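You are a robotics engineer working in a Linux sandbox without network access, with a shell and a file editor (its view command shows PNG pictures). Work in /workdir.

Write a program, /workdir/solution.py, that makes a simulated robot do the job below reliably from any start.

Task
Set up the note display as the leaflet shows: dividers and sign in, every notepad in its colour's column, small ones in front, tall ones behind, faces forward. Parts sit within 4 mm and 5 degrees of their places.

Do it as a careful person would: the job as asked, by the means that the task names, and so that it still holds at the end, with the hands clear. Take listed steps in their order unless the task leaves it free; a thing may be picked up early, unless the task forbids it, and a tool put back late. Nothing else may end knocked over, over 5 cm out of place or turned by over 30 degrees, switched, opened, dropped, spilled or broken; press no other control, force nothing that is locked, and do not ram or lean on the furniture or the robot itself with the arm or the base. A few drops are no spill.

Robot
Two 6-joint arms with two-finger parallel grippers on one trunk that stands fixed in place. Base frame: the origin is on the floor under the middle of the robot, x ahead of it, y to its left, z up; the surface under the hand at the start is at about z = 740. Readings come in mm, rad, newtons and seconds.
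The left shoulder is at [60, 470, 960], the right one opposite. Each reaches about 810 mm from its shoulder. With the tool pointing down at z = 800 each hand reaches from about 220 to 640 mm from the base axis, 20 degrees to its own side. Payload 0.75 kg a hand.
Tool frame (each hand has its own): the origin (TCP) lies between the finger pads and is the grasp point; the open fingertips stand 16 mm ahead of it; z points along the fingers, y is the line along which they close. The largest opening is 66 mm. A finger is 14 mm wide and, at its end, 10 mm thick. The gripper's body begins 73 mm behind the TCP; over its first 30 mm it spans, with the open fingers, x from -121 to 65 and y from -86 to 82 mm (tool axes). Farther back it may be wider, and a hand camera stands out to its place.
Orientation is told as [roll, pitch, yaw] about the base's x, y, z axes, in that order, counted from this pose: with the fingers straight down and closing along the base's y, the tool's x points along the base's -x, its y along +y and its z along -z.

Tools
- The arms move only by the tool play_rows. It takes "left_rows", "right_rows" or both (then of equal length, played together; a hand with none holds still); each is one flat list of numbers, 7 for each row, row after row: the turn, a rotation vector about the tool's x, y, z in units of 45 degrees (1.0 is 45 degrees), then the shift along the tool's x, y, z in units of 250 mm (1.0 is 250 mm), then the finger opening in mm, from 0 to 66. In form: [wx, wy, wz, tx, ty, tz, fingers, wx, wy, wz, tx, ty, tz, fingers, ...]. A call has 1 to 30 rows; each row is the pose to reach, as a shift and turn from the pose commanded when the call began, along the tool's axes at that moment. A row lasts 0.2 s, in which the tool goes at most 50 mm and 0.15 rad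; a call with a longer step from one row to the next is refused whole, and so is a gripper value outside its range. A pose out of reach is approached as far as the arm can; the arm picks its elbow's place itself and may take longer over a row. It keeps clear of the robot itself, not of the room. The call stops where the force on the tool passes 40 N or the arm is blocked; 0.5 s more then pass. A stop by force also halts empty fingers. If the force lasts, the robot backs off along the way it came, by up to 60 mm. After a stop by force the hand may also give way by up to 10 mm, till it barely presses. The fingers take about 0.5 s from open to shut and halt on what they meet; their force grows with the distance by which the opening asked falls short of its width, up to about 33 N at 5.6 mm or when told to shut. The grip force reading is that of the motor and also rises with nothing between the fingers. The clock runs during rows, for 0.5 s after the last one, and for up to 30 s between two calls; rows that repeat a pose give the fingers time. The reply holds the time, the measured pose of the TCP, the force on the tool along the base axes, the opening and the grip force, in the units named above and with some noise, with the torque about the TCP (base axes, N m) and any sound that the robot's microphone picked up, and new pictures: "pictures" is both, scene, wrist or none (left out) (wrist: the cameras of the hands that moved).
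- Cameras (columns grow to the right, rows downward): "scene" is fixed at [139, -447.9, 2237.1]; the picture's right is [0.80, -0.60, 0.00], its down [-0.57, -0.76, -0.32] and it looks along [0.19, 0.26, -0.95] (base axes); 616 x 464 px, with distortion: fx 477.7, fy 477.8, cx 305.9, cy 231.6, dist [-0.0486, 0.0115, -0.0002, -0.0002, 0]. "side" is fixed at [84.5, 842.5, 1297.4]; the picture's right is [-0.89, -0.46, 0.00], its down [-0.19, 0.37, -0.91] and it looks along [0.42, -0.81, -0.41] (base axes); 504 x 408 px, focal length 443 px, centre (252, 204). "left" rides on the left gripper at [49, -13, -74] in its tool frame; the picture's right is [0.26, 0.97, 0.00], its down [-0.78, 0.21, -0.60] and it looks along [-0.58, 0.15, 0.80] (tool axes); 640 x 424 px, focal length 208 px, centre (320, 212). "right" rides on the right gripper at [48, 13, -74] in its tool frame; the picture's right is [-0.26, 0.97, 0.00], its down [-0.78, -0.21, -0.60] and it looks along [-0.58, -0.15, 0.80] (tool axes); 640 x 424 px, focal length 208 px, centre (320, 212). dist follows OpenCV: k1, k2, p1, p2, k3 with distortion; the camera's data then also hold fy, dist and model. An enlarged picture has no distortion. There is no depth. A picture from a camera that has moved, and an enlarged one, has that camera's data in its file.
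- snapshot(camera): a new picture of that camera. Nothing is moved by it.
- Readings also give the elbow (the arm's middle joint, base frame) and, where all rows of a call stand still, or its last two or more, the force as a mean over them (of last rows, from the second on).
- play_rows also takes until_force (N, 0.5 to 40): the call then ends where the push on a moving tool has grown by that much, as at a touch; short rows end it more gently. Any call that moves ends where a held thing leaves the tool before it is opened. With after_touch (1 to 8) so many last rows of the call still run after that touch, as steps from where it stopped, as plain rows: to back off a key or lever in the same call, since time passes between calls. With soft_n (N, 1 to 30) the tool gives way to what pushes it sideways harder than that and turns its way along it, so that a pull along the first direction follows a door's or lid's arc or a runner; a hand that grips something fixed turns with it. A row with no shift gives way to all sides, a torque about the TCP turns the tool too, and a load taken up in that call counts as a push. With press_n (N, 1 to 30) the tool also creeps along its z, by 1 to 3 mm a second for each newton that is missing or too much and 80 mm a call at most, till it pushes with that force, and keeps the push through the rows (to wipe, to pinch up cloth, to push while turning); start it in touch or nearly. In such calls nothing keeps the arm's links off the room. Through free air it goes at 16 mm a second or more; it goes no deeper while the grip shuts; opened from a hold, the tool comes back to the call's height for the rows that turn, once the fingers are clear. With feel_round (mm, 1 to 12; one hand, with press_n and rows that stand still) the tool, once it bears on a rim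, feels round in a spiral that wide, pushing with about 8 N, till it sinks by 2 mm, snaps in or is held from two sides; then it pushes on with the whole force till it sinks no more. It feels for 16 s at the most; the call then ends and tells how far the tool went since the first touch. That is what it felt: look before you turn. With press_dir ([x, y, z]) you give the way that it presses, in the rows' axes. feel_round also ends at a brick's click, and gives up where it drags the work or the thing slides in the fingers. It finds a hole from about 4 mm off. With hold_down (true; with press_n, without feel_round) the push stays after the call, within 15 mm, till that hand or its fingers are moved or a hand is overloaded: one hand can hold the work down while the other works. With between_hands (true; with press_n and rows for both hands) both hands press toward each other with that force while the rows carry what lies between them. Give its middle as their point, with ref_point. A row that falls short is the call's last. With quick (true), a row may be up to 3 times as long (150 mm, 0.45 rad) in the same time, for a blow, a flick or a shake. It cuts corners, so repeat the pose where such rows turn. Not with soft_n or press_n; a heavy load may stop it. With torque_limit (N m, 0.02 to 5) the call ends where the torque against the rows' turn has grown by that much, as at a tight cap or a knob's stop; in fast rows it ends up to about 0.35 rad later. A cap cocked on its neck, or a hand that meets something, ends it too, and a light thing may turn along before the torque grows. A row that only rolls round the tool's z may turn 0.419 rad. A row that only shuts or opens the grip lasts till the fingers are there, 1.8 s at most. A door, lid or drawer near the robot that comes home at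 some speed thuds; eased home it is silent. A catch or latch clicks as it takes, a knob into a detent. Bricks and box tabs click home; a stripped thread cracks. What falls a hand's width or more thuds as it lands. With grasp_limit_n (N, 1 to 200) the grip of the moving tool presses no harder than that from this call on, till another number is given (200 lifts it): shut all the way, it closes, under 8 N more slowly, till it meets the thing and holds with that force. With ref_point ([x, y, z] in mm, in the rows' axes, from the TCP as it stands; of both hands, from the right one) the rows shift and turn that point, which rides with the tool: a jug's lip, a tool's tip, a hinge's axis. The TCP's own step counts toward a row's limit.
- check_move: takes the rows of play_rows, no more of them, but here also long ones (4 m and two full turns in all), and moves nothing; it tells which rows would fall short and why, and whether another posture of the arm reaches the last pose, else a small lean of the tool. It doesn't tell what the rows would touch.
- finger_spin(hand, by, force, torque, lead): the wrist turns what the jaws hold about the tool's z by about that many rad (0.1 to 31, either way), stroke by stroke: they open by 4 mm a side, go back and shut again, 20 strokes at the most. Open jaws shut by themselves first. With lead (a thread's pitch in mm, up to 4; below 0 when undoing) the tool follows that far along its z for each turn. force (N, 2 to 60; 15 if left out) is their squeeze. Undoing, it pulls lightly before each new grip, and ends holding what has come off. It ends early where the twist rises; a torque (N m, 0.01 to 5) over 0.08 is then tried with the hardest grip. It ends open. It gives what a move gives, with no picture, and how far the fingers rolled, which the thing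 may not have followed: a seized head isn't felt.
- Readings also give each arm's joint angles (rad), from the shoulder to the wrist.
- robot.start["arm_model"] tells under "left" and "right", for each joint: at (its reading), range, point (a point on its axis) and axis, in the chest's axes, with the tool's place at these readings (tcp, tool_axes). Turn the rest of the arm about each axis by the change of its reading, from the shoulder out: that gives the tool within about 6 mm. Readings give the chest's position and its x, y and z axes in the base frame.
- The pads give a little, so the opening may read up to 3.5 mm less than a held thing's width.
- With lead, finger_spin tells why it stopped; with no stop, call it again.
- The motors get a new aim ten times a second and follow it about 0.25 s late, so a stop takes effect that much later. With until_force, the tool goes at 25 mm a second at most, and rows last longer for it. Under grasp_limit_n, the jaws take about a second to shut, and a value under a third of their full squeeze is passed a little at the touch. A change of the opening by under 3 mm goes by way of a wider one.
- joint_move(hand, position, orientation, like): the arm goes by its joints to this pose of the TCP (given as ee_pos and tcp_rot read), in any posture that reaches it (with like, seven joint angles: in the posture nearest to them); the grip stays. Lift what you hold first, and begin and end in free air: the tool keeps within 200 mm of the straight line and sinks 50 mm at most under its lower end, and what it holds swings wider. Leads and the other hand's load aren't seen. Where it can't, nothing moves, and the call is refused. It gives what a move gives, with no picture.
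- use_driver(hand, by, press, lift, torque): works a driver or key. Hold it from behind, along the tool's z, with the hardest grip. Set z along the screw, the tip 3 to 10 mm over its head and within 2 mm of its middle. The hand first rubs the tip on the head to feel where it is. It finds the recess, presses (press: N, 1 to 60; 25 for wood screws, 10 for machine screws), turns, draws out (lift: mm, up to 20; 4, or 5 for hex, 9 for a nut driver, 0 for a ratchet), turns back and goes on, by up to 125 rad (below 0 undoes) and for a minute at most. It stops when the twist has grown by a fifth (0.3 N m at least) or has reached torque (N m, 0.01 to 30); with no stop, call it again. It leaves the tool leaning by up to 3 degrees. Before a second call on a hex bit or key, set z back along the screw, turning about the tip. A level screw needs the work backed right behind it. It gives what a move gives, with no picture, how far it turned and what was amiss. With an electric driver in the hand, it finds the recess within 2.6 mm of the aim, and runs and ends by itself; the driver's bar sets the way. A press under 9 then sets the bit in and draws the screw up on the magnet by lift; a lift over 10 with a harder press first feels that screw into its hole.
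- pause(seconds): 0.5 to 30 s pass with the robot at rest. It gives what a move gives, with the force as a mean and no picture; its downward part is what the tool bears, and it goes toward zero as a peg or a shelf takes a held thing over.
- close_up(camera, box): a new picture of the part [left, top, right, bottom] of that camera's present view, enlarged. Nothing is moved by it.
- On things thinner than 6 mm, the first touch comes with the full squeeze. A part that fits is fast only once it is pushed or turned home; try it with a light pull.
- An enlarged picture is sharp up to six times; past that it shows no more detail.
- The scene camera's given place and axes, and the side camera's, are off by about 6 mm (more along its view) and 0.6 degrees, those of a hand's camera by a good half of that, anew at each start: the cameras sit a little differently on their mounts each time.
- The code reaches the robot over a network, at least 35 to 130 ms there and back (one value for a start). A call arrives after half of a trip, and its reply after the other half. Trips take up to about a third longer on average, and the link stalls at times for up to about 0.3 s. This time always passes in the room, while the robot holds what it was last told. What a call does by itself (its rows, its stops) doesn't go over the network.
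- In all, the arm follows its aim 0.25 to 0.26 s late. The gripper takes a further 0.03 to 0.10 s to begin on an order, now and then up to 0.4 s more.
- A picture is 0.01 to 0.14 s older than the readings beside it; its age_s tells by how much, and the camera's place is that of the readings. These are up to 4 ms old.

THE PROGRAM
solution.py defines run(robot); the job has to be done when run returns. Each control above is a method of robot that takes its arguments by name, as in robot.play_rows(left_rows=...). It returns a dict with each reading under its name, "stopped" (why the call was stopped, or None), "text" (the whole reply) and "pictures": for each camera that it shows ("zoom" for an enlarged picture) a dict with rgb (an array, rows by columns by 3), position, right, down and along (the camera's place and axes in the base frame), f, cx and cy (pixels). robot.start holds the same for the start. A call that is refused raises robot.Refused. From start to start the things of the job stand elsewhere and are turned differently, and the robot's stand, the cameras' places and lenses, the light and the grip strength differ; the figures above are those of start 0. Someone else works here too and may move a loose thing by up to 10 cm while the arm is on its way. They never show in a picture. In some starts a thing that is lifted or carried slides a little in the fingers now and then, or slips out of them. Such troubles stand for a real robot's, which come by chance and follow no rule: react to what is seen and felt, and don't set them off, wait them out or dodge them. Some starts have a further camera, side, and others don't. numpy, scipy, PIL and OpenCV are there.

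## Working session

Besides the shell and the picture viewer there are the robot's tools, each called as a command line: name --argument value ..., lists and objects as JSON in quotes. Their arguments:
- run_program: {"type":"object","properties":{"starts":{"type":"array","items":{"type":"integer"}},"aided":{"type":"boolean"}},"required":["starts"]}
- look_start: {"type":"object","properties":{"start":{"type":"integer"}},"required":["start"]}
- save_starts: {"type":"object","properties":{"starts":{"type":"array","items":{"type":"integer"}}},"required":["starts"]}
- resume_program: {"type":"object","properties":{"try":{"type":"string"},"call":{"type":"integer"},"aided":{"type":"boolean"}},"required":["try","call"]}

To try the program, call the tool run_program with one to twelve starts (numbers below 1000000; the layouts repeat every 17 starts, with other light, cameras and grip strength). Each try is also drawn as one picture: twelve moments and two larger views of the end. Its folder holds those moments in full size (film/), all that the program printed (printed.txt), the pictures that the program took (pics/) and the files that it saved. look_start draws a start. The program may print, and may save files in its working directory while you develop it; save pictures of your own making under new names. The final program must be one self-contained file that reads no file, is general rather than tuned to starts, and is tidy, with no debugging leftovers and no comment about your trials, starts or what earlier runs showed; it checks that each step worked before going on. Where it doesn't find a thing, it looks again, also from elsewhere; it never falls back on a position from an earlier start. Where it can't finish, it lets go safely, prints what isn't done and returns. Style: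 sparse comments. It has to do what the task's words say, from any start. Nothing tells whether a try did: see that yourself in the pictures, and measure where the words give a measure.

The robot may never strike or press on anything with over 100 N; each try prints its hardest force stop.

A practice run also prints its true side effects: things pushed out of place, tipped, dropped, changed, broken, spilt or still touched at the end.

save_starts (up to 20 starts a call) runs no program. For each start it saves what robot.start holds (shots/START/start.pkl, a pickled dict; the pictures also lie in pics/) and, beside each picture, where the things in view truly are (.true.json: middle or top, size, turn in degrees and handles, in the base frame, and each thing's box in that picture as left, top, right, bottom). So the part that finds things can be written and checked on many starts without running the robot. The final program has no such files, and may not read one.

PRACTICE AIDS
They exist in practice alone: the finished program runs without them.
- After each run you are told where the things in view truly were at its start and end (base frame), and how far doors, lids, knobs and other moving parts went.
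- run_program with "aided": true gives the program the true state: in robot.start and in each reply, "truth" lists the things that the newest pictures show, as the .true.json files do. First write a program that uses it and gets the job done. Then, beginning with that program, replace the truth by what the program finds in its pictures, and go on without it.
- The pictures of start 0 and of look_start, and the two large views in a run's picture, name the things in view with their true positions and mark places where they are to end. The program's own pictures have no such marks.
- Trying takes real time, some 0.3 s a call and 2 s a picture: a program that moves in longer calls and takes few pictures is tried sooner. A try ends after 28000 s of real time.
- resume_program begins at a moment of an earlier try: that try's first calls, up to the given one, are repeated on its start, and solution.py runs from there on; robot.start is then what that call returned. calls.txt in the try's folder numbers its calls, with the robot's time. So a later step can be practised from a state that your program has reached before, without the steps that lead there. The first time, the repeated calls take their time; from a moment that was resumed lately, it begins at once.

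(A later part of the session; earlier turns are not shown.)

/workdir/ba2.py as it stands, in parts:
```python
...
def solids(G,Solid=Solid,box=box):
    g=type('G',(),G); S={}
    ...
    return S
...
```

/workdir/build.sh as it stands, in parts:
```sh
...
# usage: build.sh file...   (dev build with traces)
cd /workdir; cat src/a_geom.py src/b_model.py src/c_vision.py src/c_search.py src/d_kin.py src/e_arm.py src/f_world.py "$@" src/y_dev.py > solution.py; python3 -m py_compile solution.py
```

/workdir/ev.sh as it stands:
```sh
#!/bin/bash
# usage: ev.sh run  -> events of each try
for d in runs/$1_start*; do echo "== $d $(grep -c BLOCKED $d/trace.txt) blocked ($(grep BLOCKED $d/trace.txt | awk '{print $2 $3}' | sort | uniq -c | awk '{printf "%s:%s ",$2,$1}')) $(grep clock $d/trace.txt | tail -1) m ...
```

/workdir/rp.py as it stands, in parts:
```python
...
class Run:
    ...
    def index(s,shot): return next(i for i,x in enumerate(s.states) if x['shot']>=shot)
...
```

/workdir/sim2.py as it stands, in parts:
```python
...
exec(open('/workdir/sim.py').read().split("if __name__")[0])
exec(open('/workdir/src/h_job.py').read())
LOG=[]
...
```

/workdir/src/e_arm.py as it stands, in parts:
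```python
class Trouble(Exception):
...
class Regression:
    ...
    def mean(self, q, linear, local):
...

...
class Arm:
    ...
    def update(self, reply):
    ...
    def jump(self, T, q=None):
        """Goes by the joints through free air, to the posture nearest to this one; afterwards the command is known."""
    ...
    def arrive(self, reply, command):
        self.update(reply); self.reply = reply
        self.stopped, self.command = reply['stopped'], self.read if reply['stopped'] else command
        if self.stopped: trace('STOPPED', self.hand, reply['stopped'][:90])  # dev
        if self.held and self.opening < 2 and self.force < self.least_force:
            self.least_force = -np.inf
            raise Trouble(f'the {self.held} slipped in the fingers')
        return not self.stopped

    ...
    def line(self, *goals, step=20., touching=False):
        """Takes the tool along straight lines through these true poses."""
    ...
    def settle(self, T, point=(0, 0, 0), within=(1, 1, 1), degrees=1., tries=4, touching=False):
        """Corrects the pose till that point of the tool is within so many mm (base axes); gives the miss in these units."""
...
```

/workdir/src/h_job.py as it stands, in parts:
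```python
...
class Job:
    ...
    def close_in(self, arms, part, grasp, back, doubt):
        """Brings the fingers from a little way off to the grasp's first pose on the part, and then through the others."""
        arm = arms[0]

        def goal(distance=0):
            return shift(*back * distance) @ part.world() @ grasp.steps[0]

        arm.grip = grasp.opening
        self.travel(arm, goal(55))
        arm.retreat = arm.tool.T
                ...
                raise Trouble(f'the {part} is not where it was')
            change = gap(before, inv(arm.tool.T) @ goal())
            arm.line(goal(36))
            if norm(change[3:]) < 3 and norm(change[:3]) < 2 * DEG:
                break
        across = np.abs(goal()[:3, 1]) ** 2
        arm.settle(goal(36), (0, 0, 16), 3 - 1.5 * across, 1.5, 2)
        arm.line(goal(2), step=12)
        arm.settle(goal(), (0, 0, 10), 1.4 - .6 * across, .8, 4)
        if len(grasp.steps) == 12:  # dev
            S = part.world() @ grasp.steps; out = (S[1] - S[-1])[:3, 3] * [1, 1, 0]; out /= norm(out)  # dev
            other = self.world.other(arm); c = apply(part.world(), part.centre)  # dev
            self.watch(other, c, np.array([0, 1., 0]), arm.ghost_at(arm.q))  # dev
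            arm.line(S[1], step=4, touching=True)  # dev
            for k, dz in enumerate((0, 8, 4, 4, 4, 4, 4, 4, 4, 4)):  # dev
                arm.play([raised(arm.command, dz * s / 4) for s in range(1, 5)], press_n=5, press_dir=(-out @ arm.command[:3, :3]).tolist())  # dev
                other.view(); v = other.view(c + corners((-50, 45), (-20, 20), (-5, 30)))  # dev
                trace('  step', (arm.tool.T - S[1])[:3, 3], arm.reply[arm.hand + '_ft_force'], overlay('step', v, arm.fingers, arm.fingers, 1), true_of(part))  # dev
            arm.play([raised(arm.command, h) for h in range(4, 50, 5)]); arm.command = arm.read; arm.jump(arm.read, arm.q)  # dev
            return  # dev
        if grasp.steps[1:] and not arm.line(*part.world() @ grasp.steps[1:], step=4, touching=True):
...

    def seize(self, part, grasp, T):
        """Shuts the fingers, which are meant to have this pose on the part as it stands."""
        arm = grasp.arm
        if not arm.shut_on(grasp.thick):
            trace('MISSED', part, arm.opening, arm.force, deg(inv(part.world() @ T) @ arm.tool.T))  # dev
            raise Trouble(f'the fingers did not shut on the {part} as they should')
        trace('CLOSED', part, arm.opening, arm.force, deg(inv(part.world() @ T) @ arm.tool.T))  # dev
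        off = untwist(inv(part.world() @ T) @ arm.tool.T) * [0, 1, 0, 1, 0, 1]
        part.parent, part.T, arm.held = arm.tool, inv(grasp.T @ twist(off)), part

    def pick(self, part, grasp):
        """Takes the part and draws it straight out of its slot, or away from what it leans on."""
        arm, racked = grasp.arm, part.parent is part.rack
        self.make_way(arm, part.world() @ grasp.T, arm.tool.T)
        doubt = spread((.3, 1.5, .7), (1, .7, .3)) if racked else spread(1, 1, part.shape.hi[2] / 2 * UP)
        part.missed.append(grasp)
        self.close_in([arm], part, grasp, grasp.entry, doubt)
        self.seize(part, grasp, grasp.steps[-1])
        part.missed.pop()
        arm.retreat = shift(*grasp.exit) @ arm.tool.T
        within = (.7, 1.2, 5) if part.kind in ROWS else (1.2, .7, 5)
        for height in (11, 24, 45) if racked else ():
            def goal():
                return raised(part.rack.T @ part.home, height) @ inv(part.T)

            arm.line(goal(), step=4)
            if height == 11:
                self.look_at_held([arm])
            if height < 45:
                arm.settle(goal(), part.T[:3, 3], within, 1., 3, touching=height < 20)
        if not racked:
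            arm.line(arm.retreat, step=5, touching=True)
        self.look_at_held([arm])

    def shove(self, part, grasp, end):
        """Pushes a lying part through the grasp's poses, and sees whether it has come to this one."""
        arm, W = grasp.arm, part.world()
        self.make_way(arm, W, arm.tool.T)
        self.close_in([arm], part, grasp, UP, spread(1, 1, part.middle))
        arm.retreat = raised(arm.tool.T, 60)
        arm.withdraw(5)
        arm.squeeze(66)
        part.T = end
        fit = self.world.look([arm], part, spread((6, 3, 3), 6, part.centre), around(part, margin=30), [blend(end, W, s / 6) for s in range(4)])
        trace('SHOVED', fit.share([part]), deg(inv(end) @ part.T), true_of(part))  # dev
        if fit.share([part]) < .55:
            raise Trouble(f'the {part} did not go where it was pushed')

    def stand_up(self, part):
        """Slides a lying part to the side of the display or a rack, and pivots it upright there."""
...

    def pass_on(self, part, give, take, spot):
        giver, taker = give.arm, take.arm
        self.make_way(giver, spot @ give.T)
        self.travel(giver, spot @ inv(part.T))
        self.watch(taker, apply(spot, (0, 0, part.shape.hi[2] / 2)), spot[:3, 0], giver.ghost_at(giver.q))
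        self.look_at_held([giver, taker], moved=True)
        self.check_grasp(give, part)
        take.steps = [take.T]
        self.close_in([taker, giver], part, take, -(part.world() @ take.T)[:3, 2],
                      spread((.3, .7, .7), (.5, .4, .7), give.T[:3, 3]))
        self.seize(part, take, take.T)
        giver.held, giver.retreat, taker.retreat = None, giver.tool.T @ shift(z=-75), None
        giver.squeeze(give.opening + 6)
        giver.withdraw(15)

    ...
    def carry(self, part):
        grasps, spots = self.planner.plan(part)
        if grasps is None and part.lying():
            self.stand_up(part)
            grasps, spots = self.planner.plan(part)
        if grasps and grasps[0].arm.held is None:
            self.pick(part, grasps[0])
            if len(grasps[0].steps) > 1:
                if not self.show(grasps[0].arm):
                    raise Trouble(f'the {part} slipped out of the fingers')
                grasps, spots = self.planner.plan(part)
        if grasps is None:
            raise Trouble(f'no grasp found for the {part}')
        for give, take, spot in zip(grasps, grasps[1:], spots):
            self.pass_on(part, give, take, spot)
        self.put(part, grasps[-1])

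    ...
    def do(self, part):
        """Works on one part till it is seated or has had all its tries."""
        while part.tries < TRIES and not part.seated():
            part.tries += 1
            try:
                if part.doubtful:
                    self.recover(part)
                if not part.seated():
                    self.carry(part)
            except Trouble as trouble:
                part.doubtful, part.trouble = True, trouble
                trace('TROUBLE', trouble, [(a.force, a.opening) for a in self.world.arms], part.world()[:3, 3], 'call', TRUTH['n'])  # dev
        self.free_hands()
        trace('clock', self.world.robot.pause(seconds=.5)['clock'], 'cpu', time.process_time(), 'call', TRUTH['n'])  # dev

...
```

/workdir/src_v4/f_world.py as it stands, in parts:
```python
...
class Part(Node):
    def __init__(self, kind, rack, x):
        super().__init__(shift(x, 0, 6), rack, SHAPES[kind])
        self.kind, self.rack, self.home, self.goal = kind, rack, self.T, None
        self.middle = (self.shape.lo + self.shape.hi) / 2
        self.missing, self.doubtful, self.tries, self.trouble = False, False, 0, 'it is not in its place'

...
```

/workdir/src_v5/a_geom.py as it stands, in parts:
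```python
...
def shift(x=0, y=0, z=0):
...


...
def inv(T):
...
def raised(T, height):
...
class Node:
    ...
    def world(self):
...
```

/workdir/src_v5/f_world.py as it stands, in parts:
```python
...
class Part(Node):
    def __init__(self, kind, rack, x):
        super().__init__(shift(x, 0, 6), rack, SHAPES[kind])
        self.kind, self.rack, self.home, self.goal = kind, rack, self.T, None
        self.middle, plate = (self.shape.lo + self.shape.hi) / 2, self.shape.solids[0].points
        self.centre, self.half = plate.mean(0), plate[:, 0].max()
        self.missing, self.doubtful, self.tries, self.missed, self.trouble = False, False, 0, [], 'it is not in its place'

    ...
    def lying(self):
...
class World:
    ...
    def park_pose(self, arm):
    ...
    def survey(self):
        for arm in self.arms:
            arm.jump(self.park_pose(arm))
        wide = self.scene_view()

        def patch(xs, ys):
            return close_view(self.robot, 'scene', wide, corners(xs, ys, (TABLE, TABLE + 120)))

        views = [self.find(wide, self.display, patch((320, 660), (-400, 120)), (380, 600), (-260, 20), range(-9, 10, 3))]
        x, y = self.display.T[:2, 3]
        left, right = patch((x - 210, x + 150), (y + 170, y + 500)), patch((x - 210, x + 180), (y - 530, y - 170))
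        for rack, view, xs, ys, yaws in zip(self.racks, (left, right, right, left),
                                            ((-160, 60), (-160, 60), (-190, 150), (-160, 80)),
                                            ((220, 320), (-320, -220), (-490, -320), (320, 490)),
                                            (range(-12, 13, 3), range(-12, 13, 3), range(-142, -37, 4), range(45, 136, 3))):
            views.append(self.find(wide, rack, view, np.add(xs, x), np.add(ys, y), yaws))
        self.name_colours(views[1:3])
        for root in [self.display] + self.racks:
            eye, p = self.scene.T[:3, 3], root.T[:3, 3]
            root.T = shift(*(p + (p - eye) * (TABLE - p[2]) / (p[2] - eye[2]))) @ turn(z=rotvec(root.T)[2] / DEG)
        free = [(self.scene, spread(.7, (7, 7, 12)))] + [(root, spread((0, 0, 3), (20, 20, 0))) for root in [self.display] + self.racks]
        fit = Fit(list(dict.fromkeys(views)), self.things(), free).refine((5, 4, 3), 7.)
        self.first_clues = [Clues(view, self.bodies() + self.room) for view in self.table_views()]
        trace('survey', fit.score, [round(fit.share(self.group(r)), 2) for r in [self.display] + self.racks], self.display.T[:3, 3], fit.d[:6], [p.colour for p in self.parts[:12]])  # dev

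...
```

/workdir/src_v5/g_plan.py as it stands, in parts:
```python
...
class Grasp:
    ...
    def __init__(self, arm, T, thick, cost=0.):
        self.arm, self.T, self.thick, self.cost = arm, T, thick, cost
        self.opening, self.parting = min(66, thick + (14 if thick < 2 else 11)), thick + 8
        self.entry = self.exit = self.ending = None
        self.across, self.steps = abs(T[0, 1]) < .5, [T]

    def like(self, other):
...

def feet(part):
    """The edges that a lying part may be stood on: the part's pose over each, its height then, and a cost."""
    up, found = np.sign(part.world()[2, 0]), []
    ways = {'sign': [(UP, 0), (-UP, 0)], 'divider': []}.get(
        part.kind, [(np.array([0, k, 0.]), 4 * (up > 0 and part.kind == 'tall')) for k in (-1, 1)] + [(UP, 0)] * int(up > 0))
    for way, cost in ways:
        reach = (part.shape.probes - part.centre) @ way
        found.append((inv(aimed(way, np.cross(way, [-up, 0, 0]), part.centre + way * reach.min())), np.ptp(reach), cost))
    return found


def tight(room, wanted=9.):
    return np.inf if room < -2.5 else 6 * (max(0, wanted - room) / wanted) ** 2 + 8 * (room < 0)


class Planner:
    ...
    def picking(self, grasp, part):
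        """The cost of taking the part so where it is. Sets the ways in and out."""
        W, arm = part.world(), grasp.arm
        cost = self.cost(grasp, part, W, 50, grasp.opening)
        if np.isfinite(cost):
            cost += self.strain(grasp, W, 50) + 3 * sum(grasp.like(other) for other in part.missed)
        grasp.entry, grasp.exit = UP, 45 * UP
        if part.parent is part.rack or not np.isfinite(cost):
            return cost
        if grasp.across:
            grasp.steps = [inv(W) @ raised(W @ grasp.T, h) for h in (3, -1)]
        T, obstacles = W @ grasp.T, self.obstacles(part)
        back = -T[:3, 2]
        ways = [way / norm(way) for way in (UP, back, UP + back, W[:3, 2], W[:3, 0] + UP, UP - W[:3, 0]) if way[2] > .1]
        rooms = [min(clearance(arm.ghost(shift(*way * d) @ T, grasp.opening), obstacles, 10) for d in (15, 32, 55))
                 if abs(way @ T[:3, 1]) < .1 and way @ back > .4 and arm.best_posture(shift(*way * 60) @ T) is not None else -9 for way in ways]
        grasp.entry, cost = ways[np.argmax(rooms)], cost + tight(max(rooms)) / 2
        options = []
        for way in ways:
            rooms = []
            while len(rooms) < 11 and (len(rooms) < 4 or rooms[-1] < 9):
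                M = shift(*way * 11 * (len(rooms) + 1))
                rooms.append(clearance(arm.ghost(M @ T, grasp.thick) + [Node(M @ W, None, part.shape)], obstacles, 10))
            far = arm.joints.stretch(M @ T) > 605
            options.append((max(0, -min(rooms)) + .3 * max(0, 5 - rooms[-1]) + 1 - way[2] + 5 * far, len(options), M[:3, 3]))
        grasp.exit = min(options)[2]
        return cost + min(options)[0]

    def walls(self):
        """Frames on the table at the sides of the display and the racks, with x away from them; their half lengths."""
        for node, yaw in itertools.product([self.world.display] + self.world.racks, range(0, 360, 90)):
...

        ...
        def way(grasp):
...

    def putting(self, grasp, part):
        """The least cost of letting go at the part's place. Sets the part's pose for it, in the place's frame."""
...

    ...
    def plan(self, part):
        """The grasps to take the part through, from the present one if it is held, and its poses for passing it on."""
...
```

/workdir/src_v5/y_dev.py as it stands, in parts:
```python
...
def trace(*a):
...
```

```bash
cd /workdir && python3 - <<'E'
def cut(s, a, b):
    i=s.index(a); j=s.index(b, i); return s[:i]+s[j:]
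p='src/e_arm.py'; s=open(p).read()
s=s.replace("self.update(reply); self.reply = reply","self.update(reply)")
open(p,'w').write(s)
p='src/g_plan.py'; s=open(p).read()
s=cut(s,"def feet(part):","def tight(")
s=cut(s,"    def walls(self):","    def putting(self")
s=s.replace("        self.across, self.steps = abs(T[0, 1]) < .5, [T]\n","        self.across = abs(T[0, 1]) < .5\n")
s=s.replace('''        if grasp.across:
            grasp.steps = [inv(W) @ raised(W @ grasp.T, h) for h in (3, -1)]
''','')
open(p,'w').write(s)
p='src/h_job.py'; s=open(p).read()
s=cut(s,"        if len(grasp.steps) == 12:","    def seize(")
s=s.replace('''        arm.settle(goal(), (0, 0, 10), 1.4 - .6 * across, .8, 4)
''','''        arm.settle(goal(), (0, 0, 10), 1.4 - .6 * across, .8, 4)
        if grasp.across and not arm.line(goal(-4), step=4, touching=True):
            raise Trouble(f'the hand was stopped at the {part}')

''')
s=s.replace('''"""Brings the fingers from a little way off to the grasp's first pose on the part, and then through the others."""''','''"""Brings the open fingers from a little way off to their place on the part, looking on the way."""''')
s=s.replace("            return shift(*back * distance) @ part.world() @ grasp.steps[0]","            return shift(*back * (distance + 3 * grasp.across)) @ part.world() @ grasp.T")
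s=s.replace('''    def seize(self, part, grasp, T):
        """Shuts the fingers, which are meant to have this pose on the part as it stands."""
        arm = grasp.arm
''','''    def seize(self, part, grasp):
        arm, T = grasp.arm, grasp.T
''')
s=s.replace("self.seize(part, grasp, grasp.steps[-1])","self.seize(part, grasp)").replace("self.seize(part, take, take.T)","self.seize(part, take)").replace("        take.steps = [take.T]\n","")
s=cut(s,"    def shove(self","    def pass_on(")
s=s.replace('''        if grasps is None and part.lying():
            self.stand_up(part)
            grasps, spots = self.planner.plan(part)
''','')
s=s.replace("            if len(grasps[0].steps) > 1:","            if grasps[0].across:")
open(p,'w').write(s)
E
grep -n "steps\|\.half\|\.centre" src/[a-h]*.py; cat src/c_search.py
```

```text
src/c_search.py:121:            steps = rng.normal(size=(len(which), 6)) * (np.arange(len(which)) % each > 0)[:, None] * rng.uniform(.2, 1, (len(which), 1))
src/c_search.py:122:            turns, places = Rotation.from_rotvec(steps[:, :3] * degrees * DEG) * turns[which], places[which] + steps[:, 3:] * mm
src/c_vision.py:17:        self.centre = np.array([picture['cx'], picture['cy']]) - .5
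src/c_vision.py:20:            K = np.array([[self.f, 0, self.centre[0]], [0, self.f, self.centre[1]], [0, 0, 1]])
src/c_vision.py:34:        return local[..., :2] / np.maximum(local[..., 2:], 1e-3) * self.f + self.centre
src/c_vision.py:40:        return np.c_[(px - self.centre) / self.f, np.ones(len(px))] @ self.camera.world()[:3, :3].T
src/c_vision.py:187:        return (view.f * d[..., :2] - (self.px - view.centre)[:, None] * d[..., 2:]) / self.depth[:, None, None]
src/f_world.py:10:        self.centre, self.half = plate.mean(0), plate[:, 0].max()
src/g_plan.py:263:                steps = np.linspace(a, b, int(np.abs(b - a).max() / .035) + 3)
src/g_plan.py:264:                for q in steps[np.argsort(np.arange(len(steps)) % 4, kind='stable')]:


# ---------------------------------------------------------------- looking for a part that fell

TINTS = {
    'wood': (167, 132, 92), 'rack': (106, 79, 50), 'case': (94, 98, 102), 'floor': (42, 40, 38), 'hole': (71, 56, 34),
    'white': (189, 177, 160), 'print': (78, 54, 50), 'yellow': (158, 142, 70), 'blue': (102, 127, 136), 'green': (131, 141, 95),
    'pink': (174, 110, 103),
}


class Clues:
    """For a view, where the known bodies don't account for its colours and those of a lost part do."""
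    STEP = 3

    def __init__(self, view, bodies, stuffs=(), before=None):
        self.view = view
        xs, ys = (np.arange(1, n, self.STEP) for n in view.size)
        px = np.stack(np.meshgrid(xs, ys), 2)
        eye, self.rays = view.camera.world()[:3, 3], view.rays(px.reshape(-1, 2))
        depth, body, solid, normal = (np.concatenate(a) for a in zip(*(cast(eye, r, bodies) for r in np.array_split(self.rays, 8))))
        self.depth, known = depth.reshape(px.shape[:2]), stuff_at(bodies, body, solid).reshape(px.shape[:2])
        seen = self.seen = np.log(cv2.blur(view.image, (2, 2))[px[..., 1], px[..., 0]] + 8)
        usual = {s: np.median(seen[known == s], 0) for s in TINTS if (known == s).sum() > 40}
        casts = [usual[s] - np.log(np.add(TINTS[s], 8)) for s in usual if s not in ('hole', 'floor', 'print')]
        light = np.median(casts, 0) if casts else 0

        def misfit(s):
            d = seen - usual.get(s, np.log(np.add(TINTS[s], 8)) + light)
            bright = d.mean(2)
            return (norm(d @ CHROMA, axis=2) / (.13 if s == 'print' else .07)) ** 2 + np.where(bright > 0, bright / .3, bright / .45) ** 2

        def near(mask):
            return cv2.dilate(mask.astype(np.uint8), np.ones((3, 3))) > 0

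        ground = np.min([np.where(near(known == s), misfit(s), 16) for s in TINTS], 0)
        blind = near(~np.isin(known, list(TINTS)))
        if before is not None:
            same, d = ~near(np.abs(np.minimum(self.depth, 1e4) - np.minimum(before.depth, 1e4)) > 3), seen - before.seen
            d -= np.median(d[same], 0)
            changed = (norm(d @ CHROMA, axis=2) / .05) ** 2 + np.where(d.mean(2) > 0, d.mean(2) / .08, d.mean(2) / .35) ** 2
            ground, blind = np.where(same, np.minimum(changed, 16), ground), blind & ~same
        self.maps = np.array([np.where(blind, 0, np.clip((ground - np.minimum(misfit(s), 16)) / 6, -1, 1)) for s in stuffs], np.float32)

    def scale(self, point):
        """Cells for each mm at this point."""
        return self.view.f / self.STEP / max(apply(inv(self.view.camera.world()), point)[2], 60)

    def spots(self):
        """The area of each patch of the part's colours, and a point on what lies behind it."""
        strong = cv2.morphologyEx(((self.maps.max(0) > .6) & (self.depth < 1e4)).astype(np.uint8), cv2.MORPH_OPEN, np.ones((2, 2)))
        area = strong * np.minimum(self.depth * self.STEP / self.view.f, 10) ** 2
        patches = (cv2.connectedComponents(cv2.dilate(strong, np.ones((3, 3))))[1] * strong).ravel()
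        eye, areas = self.view.camera.world()[:3, 3], np.bincount(patches, area.ravel())
        return [(areas[k], eye + self.rays[patches == k].mean(0) * np.median(self.depth.ravel()[patches == k]))
                for k in np.flatnonzero(areas > 150)]


class Outline:
    """Points on a part's faces, with their areas as vectors and their stuffs, to lay over the clues."""

    def __init__(self, part):
        self.part, points, areas, names = part, [], [], []
        for solid in part.shape.solids:
            for plane in solid.planes:
                face = solid.points[np.abs(solid.points @ plane[:3] + plane[3]) < 1e-4]
                frame = np.linalg.svd(face - face.mean(0))[2][:2]
                flat = (face - face.mean(0)) @ frame.T
                size = np.ptp(flat, axis=0)
                cells = np.ceil(size / 11)
                grid = np.array(list(itertools.product(*((np.arange(n) + .5) / n for n in cells)))) * size + flat.min(0)
                for p in grid @ frame + face.mean(0):
                    depths = [(s.planes @ np.r_[p + .05 * plane[:3], 1]).max() for s in part.shape.solids]
                    if min(depths) > 0 and (solid.planes @ np.r_[p, 1]).max() < .01 and size.min() > 1:
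                        points.append(p - part.middle)
                        areas.append(plane[:3] * np.prod(size / cells))
                        names.append(part.colour if solid.stuff == 'paper' else solid.stuff)
        self.points, self.areas = np.array(points, np.float32), np.array(areas, np.float32)
        self.stuffs, self.kinds = np.unique(names, return_inverse=True)

    def rate(self, clues, R, places, blur, every=1):
        """For these turns and places of the middle: the clues that the part covers, less what speaks against it, and its area in view."""
        R, points, total, seen = R.astype(np.float32), self.points[::every], 0, 0
        for clue in clues:
            C = clue.view.camera.world().astype(np.float32)
            M = (C[:3, :3].T @ R).transpose(0, 2, 1)
            local = points @ M + ((places - C[:3, 3]) @ C[:3, :3]).astype(np.float32)[:, None]
            x, y = (np.clip(a / clue.STEP + 1, 0, n + 1).astype(np.int32)
                    for a, n in zip(np.moveaxis(clue.view.project(local), 2, 0), clue.depth.shape[::-1]))
            shown = np.maximum(0, -np.einsum('nki,nki->nk', self.areas[::every] @ M, local)) / norm(local, axis=2)
            shown *= local[..., 2] < np.pad(clue.depth, 1)[y, x] + blur
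            maps = np.array([np.pad(cv2.GaussianBlur(m, (0, 0), blur * clue.scale(places.mean(0))), 1) for m in clue.maps])
            total, seen = total + (shown * maps[self.kinds[::every], y, x]).sum(1), seen + shown.sum(1)
        return total * every, seen * every

    def cover(self, clues):
        """How well the part, as it lies now, suits the clues, from -1 to 1."""
        W = self.part.world()
        total, seen = self.rate(clues, W[None, :3, :3], apply(W, [self.part.middle]), 1.2)
        return total[0] / (seen[0] + 500)

    def poses(self, clues, bodies, near, count=5):
        """The poses about this point that suit the clues best without cutting into the bodies."""
        rng, reach = np.random.default_rng(0), np.arange(-198, 200, 4.)
        depth = cast(np.r_[near[:2], TABLE + 1e5], corners(reach, reach, [-1e5]) / 1e5, bodies)[0]
        relief = cv2.erode(TABLE + np.maximum(1e5 - depth, 0).reshape(len(reach), -1), np.ones((3, 3)))

        def rate(turns, places, blur, every):
            R = turns.as_matrix()
            p = self.points[::2 * every] @ R.transpose(0, 2, 1).astype(np.float32) + places[:, None].astype(np.float32)
            x, y = (np.clip((p[..., i] - near[i] + 200) / 4, 0, len(reach) - 1).astype(np.int32) for i in (0, 1))
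            sunk = np.clip((relief[x, y] - p[..., 2]) / blur - .5, 0, 8)
            return self.rate(clues, R, places, blur, every)[0] - 200 * sunk.max(1) - 3000 * sunk.mean(1)

        turns = Rotation.random(30000, random_state=0)
        places = near + rng.normal(size=(len(turns), 3)) * 22 + 15 * UP
        order = np.argsort(-rate(turns, places, 7, 3))
        for keep, degrees, mm in ((240, 14, 9), (160, 10, 7), (100, 7, 5), (60, 5, 3.5), (40, 4, 2.5), (30, 3, 2), (24, 2, 1.5), (20, 1.5, 1)):
            each = 6000 // keep
            which = np.repeat(order[:keep], each)
            steps = rng.normal(size=(len(which), 6)) * (np.arange(len(which)) % each > 0)[:, None] * rng.uniform(.2, 1, (len(which), 1))
            turns, places = Rotation.from_rotvec(steps[:, :3] * degrees * DEG) * turns[which], places[which] + steps[:, 3:] * mm
            rating = rate(turns, places, max(mm / 2, 1.2), 2 if mm > 4 else 1)
            order = rating.reshape(keep, each).argmax(1) + each * np.arange(keep)
            order = order[np.argsort(-rating[order])]
        kept = []
        for i in order:
            T = pose(turns[i].as_matrix(), places[i]) @ shift(*-self.part.middle)
            if len(kept) < count and all(norm(gap(T, other) * WEIGHTS) > 25 for other in kept):
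                kept.append(T)
        return kept
```

```bash
cd /workdir && python3 - <<'E'
p='src/f_world.py'; s=open(p).read()
s=s.replace('''        self.middle, plate = (self.shape.lo + self.shape.hi) / 2, self.shape.solids[0].points
        self.centre, self.half = plate.mean(0), plate[:, 0].max()
''','''        self.middle = (self.shape.lo + self.shape.hi) / 2
''')
s=s.replace('''        for arm in self.arms:
            arm.jump(self.park_pose(arm))
        wide''','''        for arm in self.arms:
            if not any(arm.jump(raised(self.park_pose(arm), h)) for h in (0, 25, -25)):
                raise Trouble('the arms cannot be moved out of the view')
        wide''')
open(p,'w').write(s)
p='src/h_job.py'; s=open(p).read()
s=s.replace("            except Trouble as trouble:\n                part.doubtful, part.trouble = True, trouble\n","            except (Trouble, ValueError, self.world.robot.Refused) as trouble:\n                part.doubtful, part.trouble = True, trouble\n                if not isinstance(trouble, Trouble): trace('TROUBLE!', __import__('traceback').format_exc())  # dev\n")
open(p,'w').write(s)
E
./build.sh src/g_plan.py src/h_job.py; python3 chk.py | tail; grep -h "^rack" runs/*/trace.txt | cut -c1-80 | sort | uniq -c | sort -k3 | head -8; grep -il "someone\|moved by" runs/*/printed.txt runs/*/calls.txt 2>/dev/null | head
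```

```text
unused globals {'T00', 'true_of', 'run', 'pad_shape'}
unused methods {'__str__', '__getattr__'}
unread attrs {'source'}
      1 rack 0.4 [0.0, 0.0, 0.0, 0.0, 0.0, 0.0]
      1 rack 0.6 [0.0, 0.0, 0.0, 0.0, 0.0, 0.0]
      5 rack 0.61 [0.0, 0.0, 0.0, 0.0, 0.0, 0.0]
      1 rack 0.62 [0.0, 0.0, 0.0, 0.0, 0.0, 0.0]
      2 rack 0.64 [0.0, 0.0, 0.0, 0.0, 0.0, 0.0]
      4 rack 0.65 [0.0, 0.0, 0.0, 0.0, 0.0, 0.0]
      2 rack 0.66 [0.0, 0.0, 0.0, 0.0, 0.0, 0.0]
      1 rack 0.67 [0.0, 0.0, 0.0, 0.0, 0.0, 0.0]
```

run_program --starts '[34,35,36,37,38,39,40,41]'

```text
start 34: the program ran to its end; ended at 1660 s after 1580 calls; force stops 0; side effects: none; picture: runs/035_start34/film.png
truly, at the start (base frame, mm): small bagged notepad middle [330.0, 160.0, 784.0], turned -90.0 degrees; small bagged notepad middle [370.0, 160.0, 784.0], turned -90.0 degrees; square bagged notepad middle [410.0, 160.0, 796.0], turned -90.0 degrees; square bagged notepad middle [450.0, 160.0, 796.0], turned -90.0 degrees; tall bagged notepad middle [490.0, 160.0, 812.0], turned -90.0 degrees; tall bagged notepad middle [530.0, 160.0, 812.0], turned -90.0 degrees; small bagged notepad middle [385.0, -340.0, 784.0], turned -90.0 degrees; small bagged notepad middle [425.0, -340.0, 784.0], turned -90.0 degrees; square bagged notepad middle [465.0, -340.0, 796.0], turned -90.0 degrees; square bagged notepad middle [505.0, -340.0, 796.0], turned -90.0 degrees; tall bagged notepad middle [545.0, -340.0, 812.0], turned -90.0 degrees; tall bagged notepad middle [585.0, -340.0, 812.0], turned -90.0 degrees; display divider middle [463.0, -468.0, 805.0], turned -89.0 degrees; display divider middle [464.0, -498.0, 805.0], turned -89.0 degrees; display divider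 middle [465.0, -528.0, 805.0], turned -89.0 degrees; header sign middle [480.0, 282.0, 788.0], turned -14.0 degrees
truly, at the end (base frame, mm): small bagged notepad middle [476.0, -221.0, 788.0], turned -90.0 degrees; small bagged notepad middle [476.0, -47.0, 788.0], turned -90.0 degrees; square bagged notepad middle [516.0, -133.0, 820.0], turned -90.0 degrees; square bagged notepad middle [517.0, 43.0, 820.0], turned -90.0 degrees; tall bagged notepad middle [556.0, -47.0, 856.0], turned -90.0 degrees; tall bagged notepad middle [556.0, -221.0, 856.0], turned -90.0 degrees; small bagged notepad middle [475.0, 41.0, 788.0], turned -90.0 degrees; small bagged notepad middle [476.0, -134.0, 788.0], turned -90.0 degrees; square bagged notepad middle [516.0, -220.0, 820.0], turned -90.0 degrees; square bagged notepad middle [517.0, -44.0, 820.0], turned -90.0 degrees; tall bagged notepad middle [555.0, -134.0, 856.0], turned -90.0 degrees; tall bagged notepad middle [554.0, 42.0, 856.0], turned -90.0 degrees; display divider middle [525.0, -2.0, 809.0], turned -90.0 degrees; display divider middle [524.0, -90.0, 809.0], turned -90.0 degrees; display divider middle [524.0, -178.0, 809.0], turned -90.0 degrees; header sign middle [603.0, -91.0, 937.0], turned -90.0 degrees

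start 35: the program ran to its end; ended at 1273 s after 1198 calls; force stops 0; side effects: none; picture: runs/035_start35/film.png
truly, at the start (base frame, mm): small bagged notepad middle [313.0, 113.0, 784.0], turned -90.0 degrees; small bagged notepad middle [353.0, 113.0, 784.0], turned -90.0 degrees; square bagged notepad middle [393.0, 112.0, 796.0], turned -90.0 degrees; square bagged notepad middle [433.0, 112.0, 796.0], turned -90.0 degrees; tall bagged notepad middle [473.0, 112.0, 812.0], turned -90.0 degrees; tall bagged notepad middle [513.0, 112.0, 812.0], turned -90.0 degrees; small bagged notepad middle [357.0, -400.0, 784.0], turned -86.0 degrees; small bagged notepad middle [397.0, -397.0, 784.0], turned -86.0 degrees; square bagged notepad middle [437.0, -394.0, 796.0], turned -86.0 degrees; square bagged notepad middle [477.0, -391.0, 796.0], turned -86.0 degrees; tall bagged notepad middle [517.0, -388.0, 812.0], turned -86.0 degrees; tall bagged notepad middle [557.0, -385.0, 812.0], turned -86.0 degrees; display divider middle [414.0, -493.0, 805.0], turned -94.0 degrees; display divider middle [412.0, -523.0, 805.0], turned -94.0 degrees; display divider middle [409.0, -553.0, 805.0], turned -94.0 degrees; header sign middle [445.0, 240.0, 788.0], turned -3.0 degrees
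truly, at the end (base frame, mm): small bagged notepad middle [426.0, -271.0, 788.0], turned -91.0 degrees; small bagged notepad middle [426.0, -95.0, 788.0], turned -90.0 degrees; square bagged notepad middle [466.0, -184.0, 820.0], turned -90.0 degrees; square bagged notepad middle [466.0, -8.0, 820.0], turned -90.0 degrees; tall bagged notepad middle [506.0, -97.0, 856.0], turned -90.0 degrees; tall bagged notepad middle [504.0, -272.0, 856.0], turned -90.0 degrees; small bagged notepad middle [426.0, -9.0, 788.0], turned -90.0 degrees; small bagged notepad middle [426.0, -183.0, 788.0], turned -90.0 degrees; square bagged notepad middle [466.0, -272.0, 820.0], turned -90.0 degrees; square bagged notepad middle [465.0, -97.0, 820.0], turned -90.0 degrees; tall bagged notepad middle [506.0, -182.0, 856.0], turned -90.0 degrees; tall bagged notepad middle [505.0, -6.0, 856.0], turned -90.0 degrees; display divider middle [474.0, -52.0, 809.0], turned -90.0 degrees; display divider middle [473.0, -140.0, 809.0], turned -90.0 degrees; display divider middle [474.0, -228.0, 809.0], turned -90.0 degrees; header sign middle [553.0, -140.0, 937.0], turned -90.0 degrees

start 36: the program ran to its end; ended at 1195 s after 1109 calls; force stops 0; side effects: none; picture: runs/035_start36/film.png
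truly, at the start (base frame, mm): small bagged notepad middle [374.0, 72.0, 784.0], turned -89.0 degrees; small bagged notepad middle [414.0, 73.0, 784.0], turned -89.0 degrees; square bagged notepad middle [454.0, 74.0, 796.0], turned -89.0 degrees; square bagged notepad middle [494.0, 75.0, 796.0], turned -89.0 degrees; tall bagged notepad middle [534.0, 76.0, 812.0], turned -89.0 degrees; tall bagged notepad middle [574.0, 77.0, 812.0], turned -89.0 degrees; small bagged notepad middle [382.0, -445.0, 784.0], turned -90.0 degrees; small bagged notepad middle [422.0, -445.0, 784.0], turned -90.0 degrees; square bagged notepad middle [462.0, -445.0, 796.0], turned -90.0 degrees; square bagged notepad middle [502.0, -445.0, 796.0], turned -90.0 degrees; tall bagged notepad middle [542.0, -444.0, 812.0], turned -90.0 degrees; tall bagged notepad middle [582.0, -444.0, 812.0], turned -90.0 degrees; display divider middle [348.0, -553.0, 805.0], turned -81.0 degrees; display divider middle [352.0, -582.0, 805.0], turned -81.0 degrees; display divider middle [357.0, -612.0, 805.0], turned -81.0 degrees; header sign middle [464.0, 225.0, 788.0], turned -27.0 degrees
truly, at the end (base frame, mm): small bagged notepad middle [426.0, -323.0, 788.0], turned -91.0 degrees; small bagged notepad middle [426.0, -146.0, 788.0], turned -90.0 degrees; square bagged notepad middle [466.0, -233.0, 820.0], turned -90.0 degrees; square bagged notepad middle [466.0, -58.0, 820.0], turned -90.0 degrees; tall bagged notepad middle [505.0, -146.0, 856.0], turned -90.0 degrees; tall bagged notepad middle [506.0, -323.0, 856.0], turned -90.0 degrees; small bagged notepad middle [426.0, -57.0, 788.0], turned -90.0 degrees; small bagged notepad middle [426.0, -232.0, 788.0], turned -90.0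 degrees; square bagged notepad middle [466.0, -322.0, 820.0], turned -90.0 degrees; square bagged notepad middle [466.0, -146.0, 820.0], turned -90.0 degrees; tall bagged notepad middle [504.0, -234.0, 856.0], turned -90.0 degrees; tall bagged notepad middle [505.0, -58.0, 856.0], turned -90.0 degrees; display divider middle [475.0, -102.0, 809.0], turned -90.0 degrees; display divider middle [474.0, -190.0, 809.0], turned -90.0 degrees; display divider middle [475.0, -278.0, 809.0], turned -90.0 degrees; header sign middle [552.0, -190.0, 937.0], turned -90.0 degrees

start 37: the program ran to its end; ended at 1172 s after 1108 calls; force stops 0; side effects: none; picture: runs/035_start37/film.png
truly, at the start (base frame, mm): small bagged notepad middle [396.0, 185.0, 784.0], turned -96.0 degrees; small bagged notepad middle [436.0, 181.0, 784.0], turned -96.0 degrees; square bagged notepad middle [475.0, 176.0, 796.0], turned -96.0 degrees; square bagged notepad middle [515.0, 172.0, 796.0], turned -96.0 degrees; tall bagged notepad middle [555.0, 167.0, 812.0], turned -96.0 degrees; tall bagged notepad middle [595.0, 163.0, 812.0], turned -96.0 degrees; small bagged notepad middle [379.0, -353.0, 784.0], turned -90.0 degrees; small bagged notepad middle [419.0, -353.0, 784.0], turned -90.0 degrees; square bagged notepad middle [459.0, -353.0, 796.0], turned -90.0 degrees; square bagged notepad middle [499.0, -353.0, 796.0], turned -90.0 degrees; tall bagged notepad middle [539.0, -352.0, 812.0], turned -90.0 degrees; tall bagged notepad middle [579.0, -352.0, 812.0], turned -90.0 degrees; display divider middle [581.0, -489.0, 805.0], turned -125.0 degrees; display divider middle [564.0, -514.0, 805.0], turned -125.0 degrees; display divider middle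 [546.0, -538.0, 805.0], turned -125.0 degrees; header sign middle [490.0, 284.0, 788.0], turned -3.0 degrees
truly, at the end (base frame, mm): small bagged notepad middle [476.0, -222.0, 788.0], turned -91.0 degrees; small bagged notepad middle [476.0, -48.0, 788.0], turned -90.0 degrees; square bagged notepad middle [515.0, -135.0, 820.0], turned -90.0 degrees; square bagged notepad middle [516.0, 42.0, 820.0], turned -90.0 degrees; tall bagged notepad middle [556.0, -45.0, 856.0], turned -90.0 degrees; tall bagged notepad middle [556.0, -222.0, 856.0], turned -90.0 degrees; small bagged notepad middle [476.0, 41.0, 788.0], turned -90.0 degrees; small bagged notepad middle [476.0, -135.0, 788.0], turned -90.0 degrees; square bagged notepad middle [516.0, -222.0, 820.0], turned -90.0 degrees; square bagged notepad middle [516.0, -45.0, 820.0], turned -90.0 degrees; tall bagged notepad middle [555.0, -133.0, 856.0], turned -90.0 degrees; tall bagged notepad middle [554.0, 44.0, 856.0], turned -90.0 degrees; display divider middle [525.0, -2.0, 809.0], turned -90.0 degrees; display divider middle [524.0, -90.0, 809.0], turned -90.0 degrees; display divider middle [523.0, -178.0, 809.0], turned -90.0 degrees; header sign middle [603.0, -90.0, 937.0], turned -90.0 degrees

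start 38: the program ran to its end; ended at 1148 s after 1080 calls; force stops 0; side effects: none; picture: runs/035_start38/film.png
truly, at the start (base frame, mm): small bagged notepad middle [313.0, 175.0, 784.0], turned -91.0 degrees; small bagged notepad middle [353.0, 174.0, 784.0], turned -91.0 degrees; square bagged notepad middle [393.0, 173.0, 796.0], turned -91.0 degrees; square bagged notepad middle [433.0, 172.0, 796.0], turned -91.0 degrees; tall bagged notepad middle [473.0, 171.0, 812.0], turned -91.0 degrees; tall bagged notepad middle [513.0, 170.0, 812.0], turned -91.0 degrees; small bagged notepad middle [315.0, -357.0, 784.0], turned -84.0 degrees; small bagged notepad middle [354.0, -353.0, 784.0], turned -84.0 degrees; square bagged notepad middle [394.0, -349.0, 796.0], turned -84.0 degrees; square bagged notepad middle [434.0, -344.0, 796.0], turned -84.0 degrees; tall bagged notepad middle [474.0, -340.0, 812.0], turned -84.0 degrees; tall bagged notepad middle [513.0, -336.0, 812.0], turned -84.0 degrees; display divider middle [470.0, -482.0, 805.0], turned -63.0 degrees; display divider middle [483.0, -509.0, 805.0], turned -63.0 degrees; display divider middle [497.0, -535.0, 805.0], turned -63.0 degrees; header sign middle [372.0, 290.0, 788.0], turned 2.0 degrees
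truly, at the end (base frame, mm): small bagged notepad middle [426.0, -223.0, 788.0], turned -90.0 degrees; small bagged notepad middle [426.0, -47.0, 788.0], turned -90.0 degrees; square bagged notepad middle [466.0, -134.0, 820.0], turned -90.0 degrees; square bagged notepad middle [466.0, 42.0, 820.0], turned -90.0 degrees; tall bagged notepad middle [506.0, -47.0, 856.0], turned -89.0 degrees; tall bagged notepad middle [506.0, -222.0, 856.0], turned -90.0 degrees; small bagged notepad middle [426.0, 41.0, 788.0], turned -90.0 degrees; small bagged notepad middle [426.0, -134.0, 788.0], turned -90.0 degrees; square bagged notepad middle [466.0, -223.0, 820.0], turned -90.0 degrees; square bagged notepad middle [466.0, -46.0, 820.0], turned -90.0 degrees; tall bagged notepad middle [504.0, -135.0, 856.0], turned -90.0 degrees; tall bagged notepad middle [504.0, 41.0, 856.0], turned -90.0 degrees; display divider middle [475.0, -2.0, 809.0], turned -90.0 degrees; display divider middle [474.0, -90.0, 809.0], turned -90.0 degrees; display divider middle [474.0, -178.0, 809.0], turned -90.0 degrees; header sign middle [554.0, -91.0, 937.0], turned -90.0 degrees

start 39: the program ran to its end; ended at 1095 s after 1027 calls; force stops 0; side effects: none; picture: runs/035_start39/film.png
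truly, at the start (base frame, mm): small bagged notepad middle [279.0, 129.0, 784.0], turned -89.0 degrees; small bagged notepad middle [319.0, 130.0, 784.0], turned -89.0 degrees; square bagged notepad middle [359.0, 131.0, 796.0], turned -89.0 degrees; square bagged notepad middle [399.0, 131.0, 796.0], turned -89.0 degrees; tall bagged notepad middle [439.0, 132.0, 812.0], turned -89.0 degrees; tall bagged notepad middle [479.0, 132.0, 812.0], turned -89.0 degrees; small bagged notepad middle [299.0, -403.0, 784.0], turned -87.0 degrees; small bagged notepad middle [339.0, -401.0, 784.0], turned -87.0 degrees; square bagged notepad middle [378.0, -399.0, 796.0], turned -87.0 degrees; square bagged notepad middle [418.0, -397.0, 796.0], turned -87.0 degrees; tall bagged notepad middle [458.0, -396.0, 812.0], turned -87.0 degrees; tall bagged notepad middle [498.0, -394.0, 812.0], turned -87.0 degrees; display divider middle [446.0, -534.0, 805.0], turned -99.0 degrees; display divider middle [441.0, -564.0, 805.0], turned -99.0 degrees; display divider middle [437.0, -594.0, 805.0], turned -99.0 degrees; header sign middle [378.0, 242.0, 788.0], turned 1.0 degrees
truly, at the end (base frame, mm): small bagged notepad middle [376.0, -272.0, 788.0], turned -90.0 degrees; small bagged notepad middle [376.0, -96.0, 788.0], turned -90.0 degrees; square bagged notepad middle [416.0, -185.0, 820.0], turned -90.0 degrees; square bagged notepad middle [416.0, -7.0, 820.0], turned -90.0 degrees; tall bagged notepad middle [454.0, -96.0, 856.0], turned -90.0 degrees; tall bagged notepad middle [456.0, -273.0, 856.0], turned -90.0 degrees; small bagged notepad middle [375.0, -9.0, 788.0], turned -90.0 degrees; small bagged notepad middle [376.0, -183.0, 788.0], turned -90.0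 degrees; square bagged notepad middle [416.0, -272.0, 820.0], turned -90.0 degrees; square bagged notepad middle [416.0, -95.0, 820.0], turned -90.0 degrees; tall bagged notepad middle [454.0, -186.0, 856.0], turned -90.0 degrees; tall bagged notepad middle [454.0, -6.0, 856.0], turned -90.0 degrees; display divider middle [424.0, -52.0, 809.0], turned -90.0 degrees; display divider middle [424.0, -140.0, 809.0], turned -90.0 degrees; display divider middle [425.0, -228.0, 809.0], turned -90.0 degrees; header sign middle [503.0, -141.0, 937.0], turned -90.0 degrees

start 40: the program ran to its end; ended at 1368 s after 1262 calls; force stops 0; side effects: none; picture: runs/035_start40/film.png
truly, at the start (base frame, mm): small bagged notepad middle [385.0, 159.0, 784.0], turned -85.0 degrees; small bagged notepad middle [425.0, 162.0, 784.0], turned -85.0 degrees; square bagged notepad middle [464.0, 166.0, 796.0], turned -85.0 degrees; square bagged notepad middle [504.0, 169.0, 796.0], turned -85.0 degrees; tall bagged notepad middle [544.0, 172.0, 812.0], turned -85.0 degrees; tall bagged notepad middle [584.0, 176.0, 812.0], turned -85.0 degrees; small bagged notepad middle [363.0, -338.0, 784.0], turned -89.0 degrees; small bagged notepad middle [403.0, -338.0, 784.0], turned -89.0 degrees; square bagged notepad middle [443.0, -337.0, 796.0], turned -89.0 degrees; square bagged notepad middle [483.0, -337.0, 796.0], turned -89.0 degrees; tall bagged notepad middle [523.0, -336.0, 812.0], turned -89.0 degrees; tall bagged notepad middle [563.0, -335.0, 812.0], turned -89.0 degrees; display divider middle [602.0, -476.0, 805.0], turned -101.0 degrees; display divider middle [597.0, -505.0, 805.0], turned -101.0 degrees; display divider middle [591.0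, -535.0, 805.0], turned -101.0 degrees; header sign middle [511.0, 326.0, 788.0], turned 7.0 degrees
truly, at the end (base frame, mm): small bagged notepad middle [476.0, -221.0, 788.0], turned -91.0 degrees; small bagged notepad middle [476.0, -47.0, 788.0], turned -90.0 degrees; square bagged notepad middle [514.0, -134.0, 820.0], turned -90.0 degrees; square bagged notepad middle [516.0, 42.0, 820.0], turned -90.0 degrees; tall bagged notepad middle [556.0, -47.0, 856.0], turned -90.0 degrees; tall bagged notepad middle [556.0, -220.0, 856.0], turned -90.0 degrees; small bagged notepad middle [474.0, 43.0, 788.0], turned -90.0 degrees; small bagged notepad middle [475.0, -134.0, 788.0], turned -90.0 degrees; square bagged notepad middle [514.0, -223.0, 820.0], turned -90.0 degrees; square bagged notepad middle [515.0, -47.0, 820.0], turned -90.0 degrees; tall bagged notepad middle [556.0, -134.0, 856.0], turned -90.0 degrees; tall bagged notepad middle [554.0, 42.0, 856.0], turned -90.0 degrees; display divider middle [525.0, -2.0, 809.0], turned -90.0 degrees; display divider middle [525.0, -90.0, 809.0], turned -90.0 degrees; display divider middle [524.0, -178.0, 809.0], turned -90.0 degrees; header sign middle [601.0, -90.0, 938.0], turned -90.0 degrees

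start 41: the program ran to its end; ended at 1148 s after 1106 calls; force stops 0; side effects: none; picture: runs/035_start41/film.png
truly, at the start (base frame, mm): small bagged notepad middle [306.0, 172.0, 784.0], turned -95.0 degrees; small bagged notepad middle [346.0, 169.0, 784.0], turned -95.0 degrees; square bagged notepad middle [386.0, 166.0, 796.0], turned -95.0 degrees; square bagged notepad middle [426.0, 162.0, 796.0], turned -95.0 degrees; tall bagged notepad middle [466.0, 159.0, 812.0], turned -95.0 degrees; tall bagged notepad middle [506.0, 156.0, 812.0], turned -95.0 degrees; small bagged notepad middle [369.0, -348.0, 784.0], turned -87.0 degrees; small bagged notepad middle [409.0, -346.0, 784.0], turned -87.0 degrees; square bagged notepad middle [449.0, -345.0, 796.0], turned -87.0 degrees; square bagged notepad middle [489.0, -343.0, 796.0], turned -87.0 degrees; tall bagged notepad middle [529.0, -341.0, 812.0], turned -87.0 degrees; tall bagged notepad middle [569.0, -339.0, 812.0], turned -87.0 degrees; display divider middle [385.0, -450.0, 805.0], turned -84.0 degrees; display divider middle [388.0, -480.0, 805.0], turned -84.0 degrees; display divider middle [391.0, -509.0, 805.0], turned -84.0 degrees; header sign middle [394.0, 318.0, 788.0], turned 12.0 degrees
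truly, at the end (base frame, mm): small bagged notepad middle [376.0, -223.0, 788.0], turned -90.0 degrees; small bagged notepad middle [376.0, -44.0, 788.0], turned -90.0 degrees; square bagged notepad middle [415.0, -134.0, 820.0], turned -90.0 degrees; square bagged notepad middle [416.0, 42.0, 820.0], turned -90.0 degrees; tall bagged notepad middle [455.0, -46.0, 856.0], turned -90.0 degrees; tall bagged notepad middle [456.0, -222.0, 856.0], turned -90.0 degrees; small bagged notepad middle [376.0, 41.0, 788.0], turned -90.0 degrees; small bagged notepad middle [376.0, -134.0, 788.0], turned -90.0 degrees; square bagged notepad middle [415.0, -222.0, 820.0], turned -90.0 degrees; square bagged notepad middle [416.0, -46.0, 820.0], turned -90.0 degrees; tall bagged notepad middle [454.0, -135.0, 856.0], turned -90.0 degrees; tall bagged notepad middle [456.0, 42.0, 856.0], turned -90.0 degrees; display divider middle [424.0, -2.0, 809.0], turned -90.0 degrees; display divider middle [424.0, -90.0, 809.0], turned -90.0 degrees; display divider middle [423.0, -178.0, 809.0], turned -90.0 degrees; header sign middle [504.0, -89.0, 938.0], turned -90.0 degrees
```

```bash
cd /workdir; ./ev.sh 035 14; cp -r src src_v6
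```

```text
== runs/035_start34 11 blocked (sign0:1 square1:1 tall0:3 tall1:6 ) clock 1636.2 cpu 314.47 call 1569 min review  0.8 0.0 [
TROUBLE the yellow tall slipped in the fingers [0 65.8 14.8 0] [590.5 -342.2 790.4] call 273
STOPPED right stopped in row 1 right hand: the held thing left the tool; the commanded pose is now the
FOUND yellow tall 1.36 astray [-14.5 -0.1 0.3 592.1 -352.1 755.8] 
TROUBLE the yellow tall does not go in [20.4 2.9 0 65.6] [555.5 36.9 813.1] call 522
TROUBLE the yellow tall is not seen in the hand [20.1 0 0.1 65.6] [554 37.1 881.6] call 555
TROUBLE the blue tall has slid in the fingers [20.2 9.4 0.1 65.6] [427 24.5 870.5] call 634
TROUBLE the pink tall is not where it was [0.1 20.8 0.1 8.8] [534 155.5 746] call 770
rack 0.59 [0 0 0 0 0 0]
FOUND pink tall 1.46 rack [-0.2 0.2 0 533.5 152.9 745.9] 
TROUBLE the green square has slid in the fingers [19.5 0 0.1 65.7] [394.3 -65.2 879.3] call 1052
TROUBLE the blue small has slid in the fingers [18.8 0 0 66] [471.4 -45.5 819.9] call 1297
TROUBLE the sign has slid in the fingers [19.9 3.2 0 65.9] [394.5 46.4 917.2] call 1491
== runs/035_start35 3 blocked (sign1:1 tall0:2 ) clock 1248.1 cpu 238.19 call 1187 min review  0.79 0.0 [
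TROUBLE the green small has slid in the fingers [0.2 66.1 33.1 0] [410.4 -182.2 826.2] call 878
TROUBLE the pink small slipped in the fingers [0.1 66.1 25.2 0.1] [409.7 -269 834.6] call 943
FOUND pink small 1.51 astray [88.5 18.5 18.9 323.7 25.2 779.1] 
== runs/035_start36 0 blocked () clock 1170.7 cpu 205.57 call 1098 min review  0.8 0.0 [
== runs/035_start37 1 blocked (tall0:1 ) clock 1147.8 cpu 201.91 call 1097 min review  0.8 0.0 [
== runs/035_start38 1 blocked (sign1:1 ) clock 1123.0 cpu 205.67 call 1069 min review  0.81 0.0 [
== runs/035_start39 2 blocked (divider0:1 sign1:1 ) clock 1070.1 cpu 192.79 call 1016 min review  0.77 0.0 [
== runs/035_start40 6 blocked (sign1:1 small0:1 small1:2 square0:1 tall1:1 ) clock 1343.4 cpu 235.38 call 1251 min review  0.79 0.0 [
TROUBLE the blue small does not go in [22.2 0.2 0.1 66] [477.6 -53.6 760.2] call 978
TROUBLE the sign has slid in the fingers [22.6 3.5 0 66] [428.4 55.1 916.6] call 1166
== runs/035_start41 3 blocked (sign0:1 sign1:1 small0:1 ) clock 1113.9 cpu 199.97 call 1094 min review  0.81 0.0 [
TROUBLE the green tall has slid in the fingers [0 65.8 22.4 0] [455.4 -120.8 871] call 413
```

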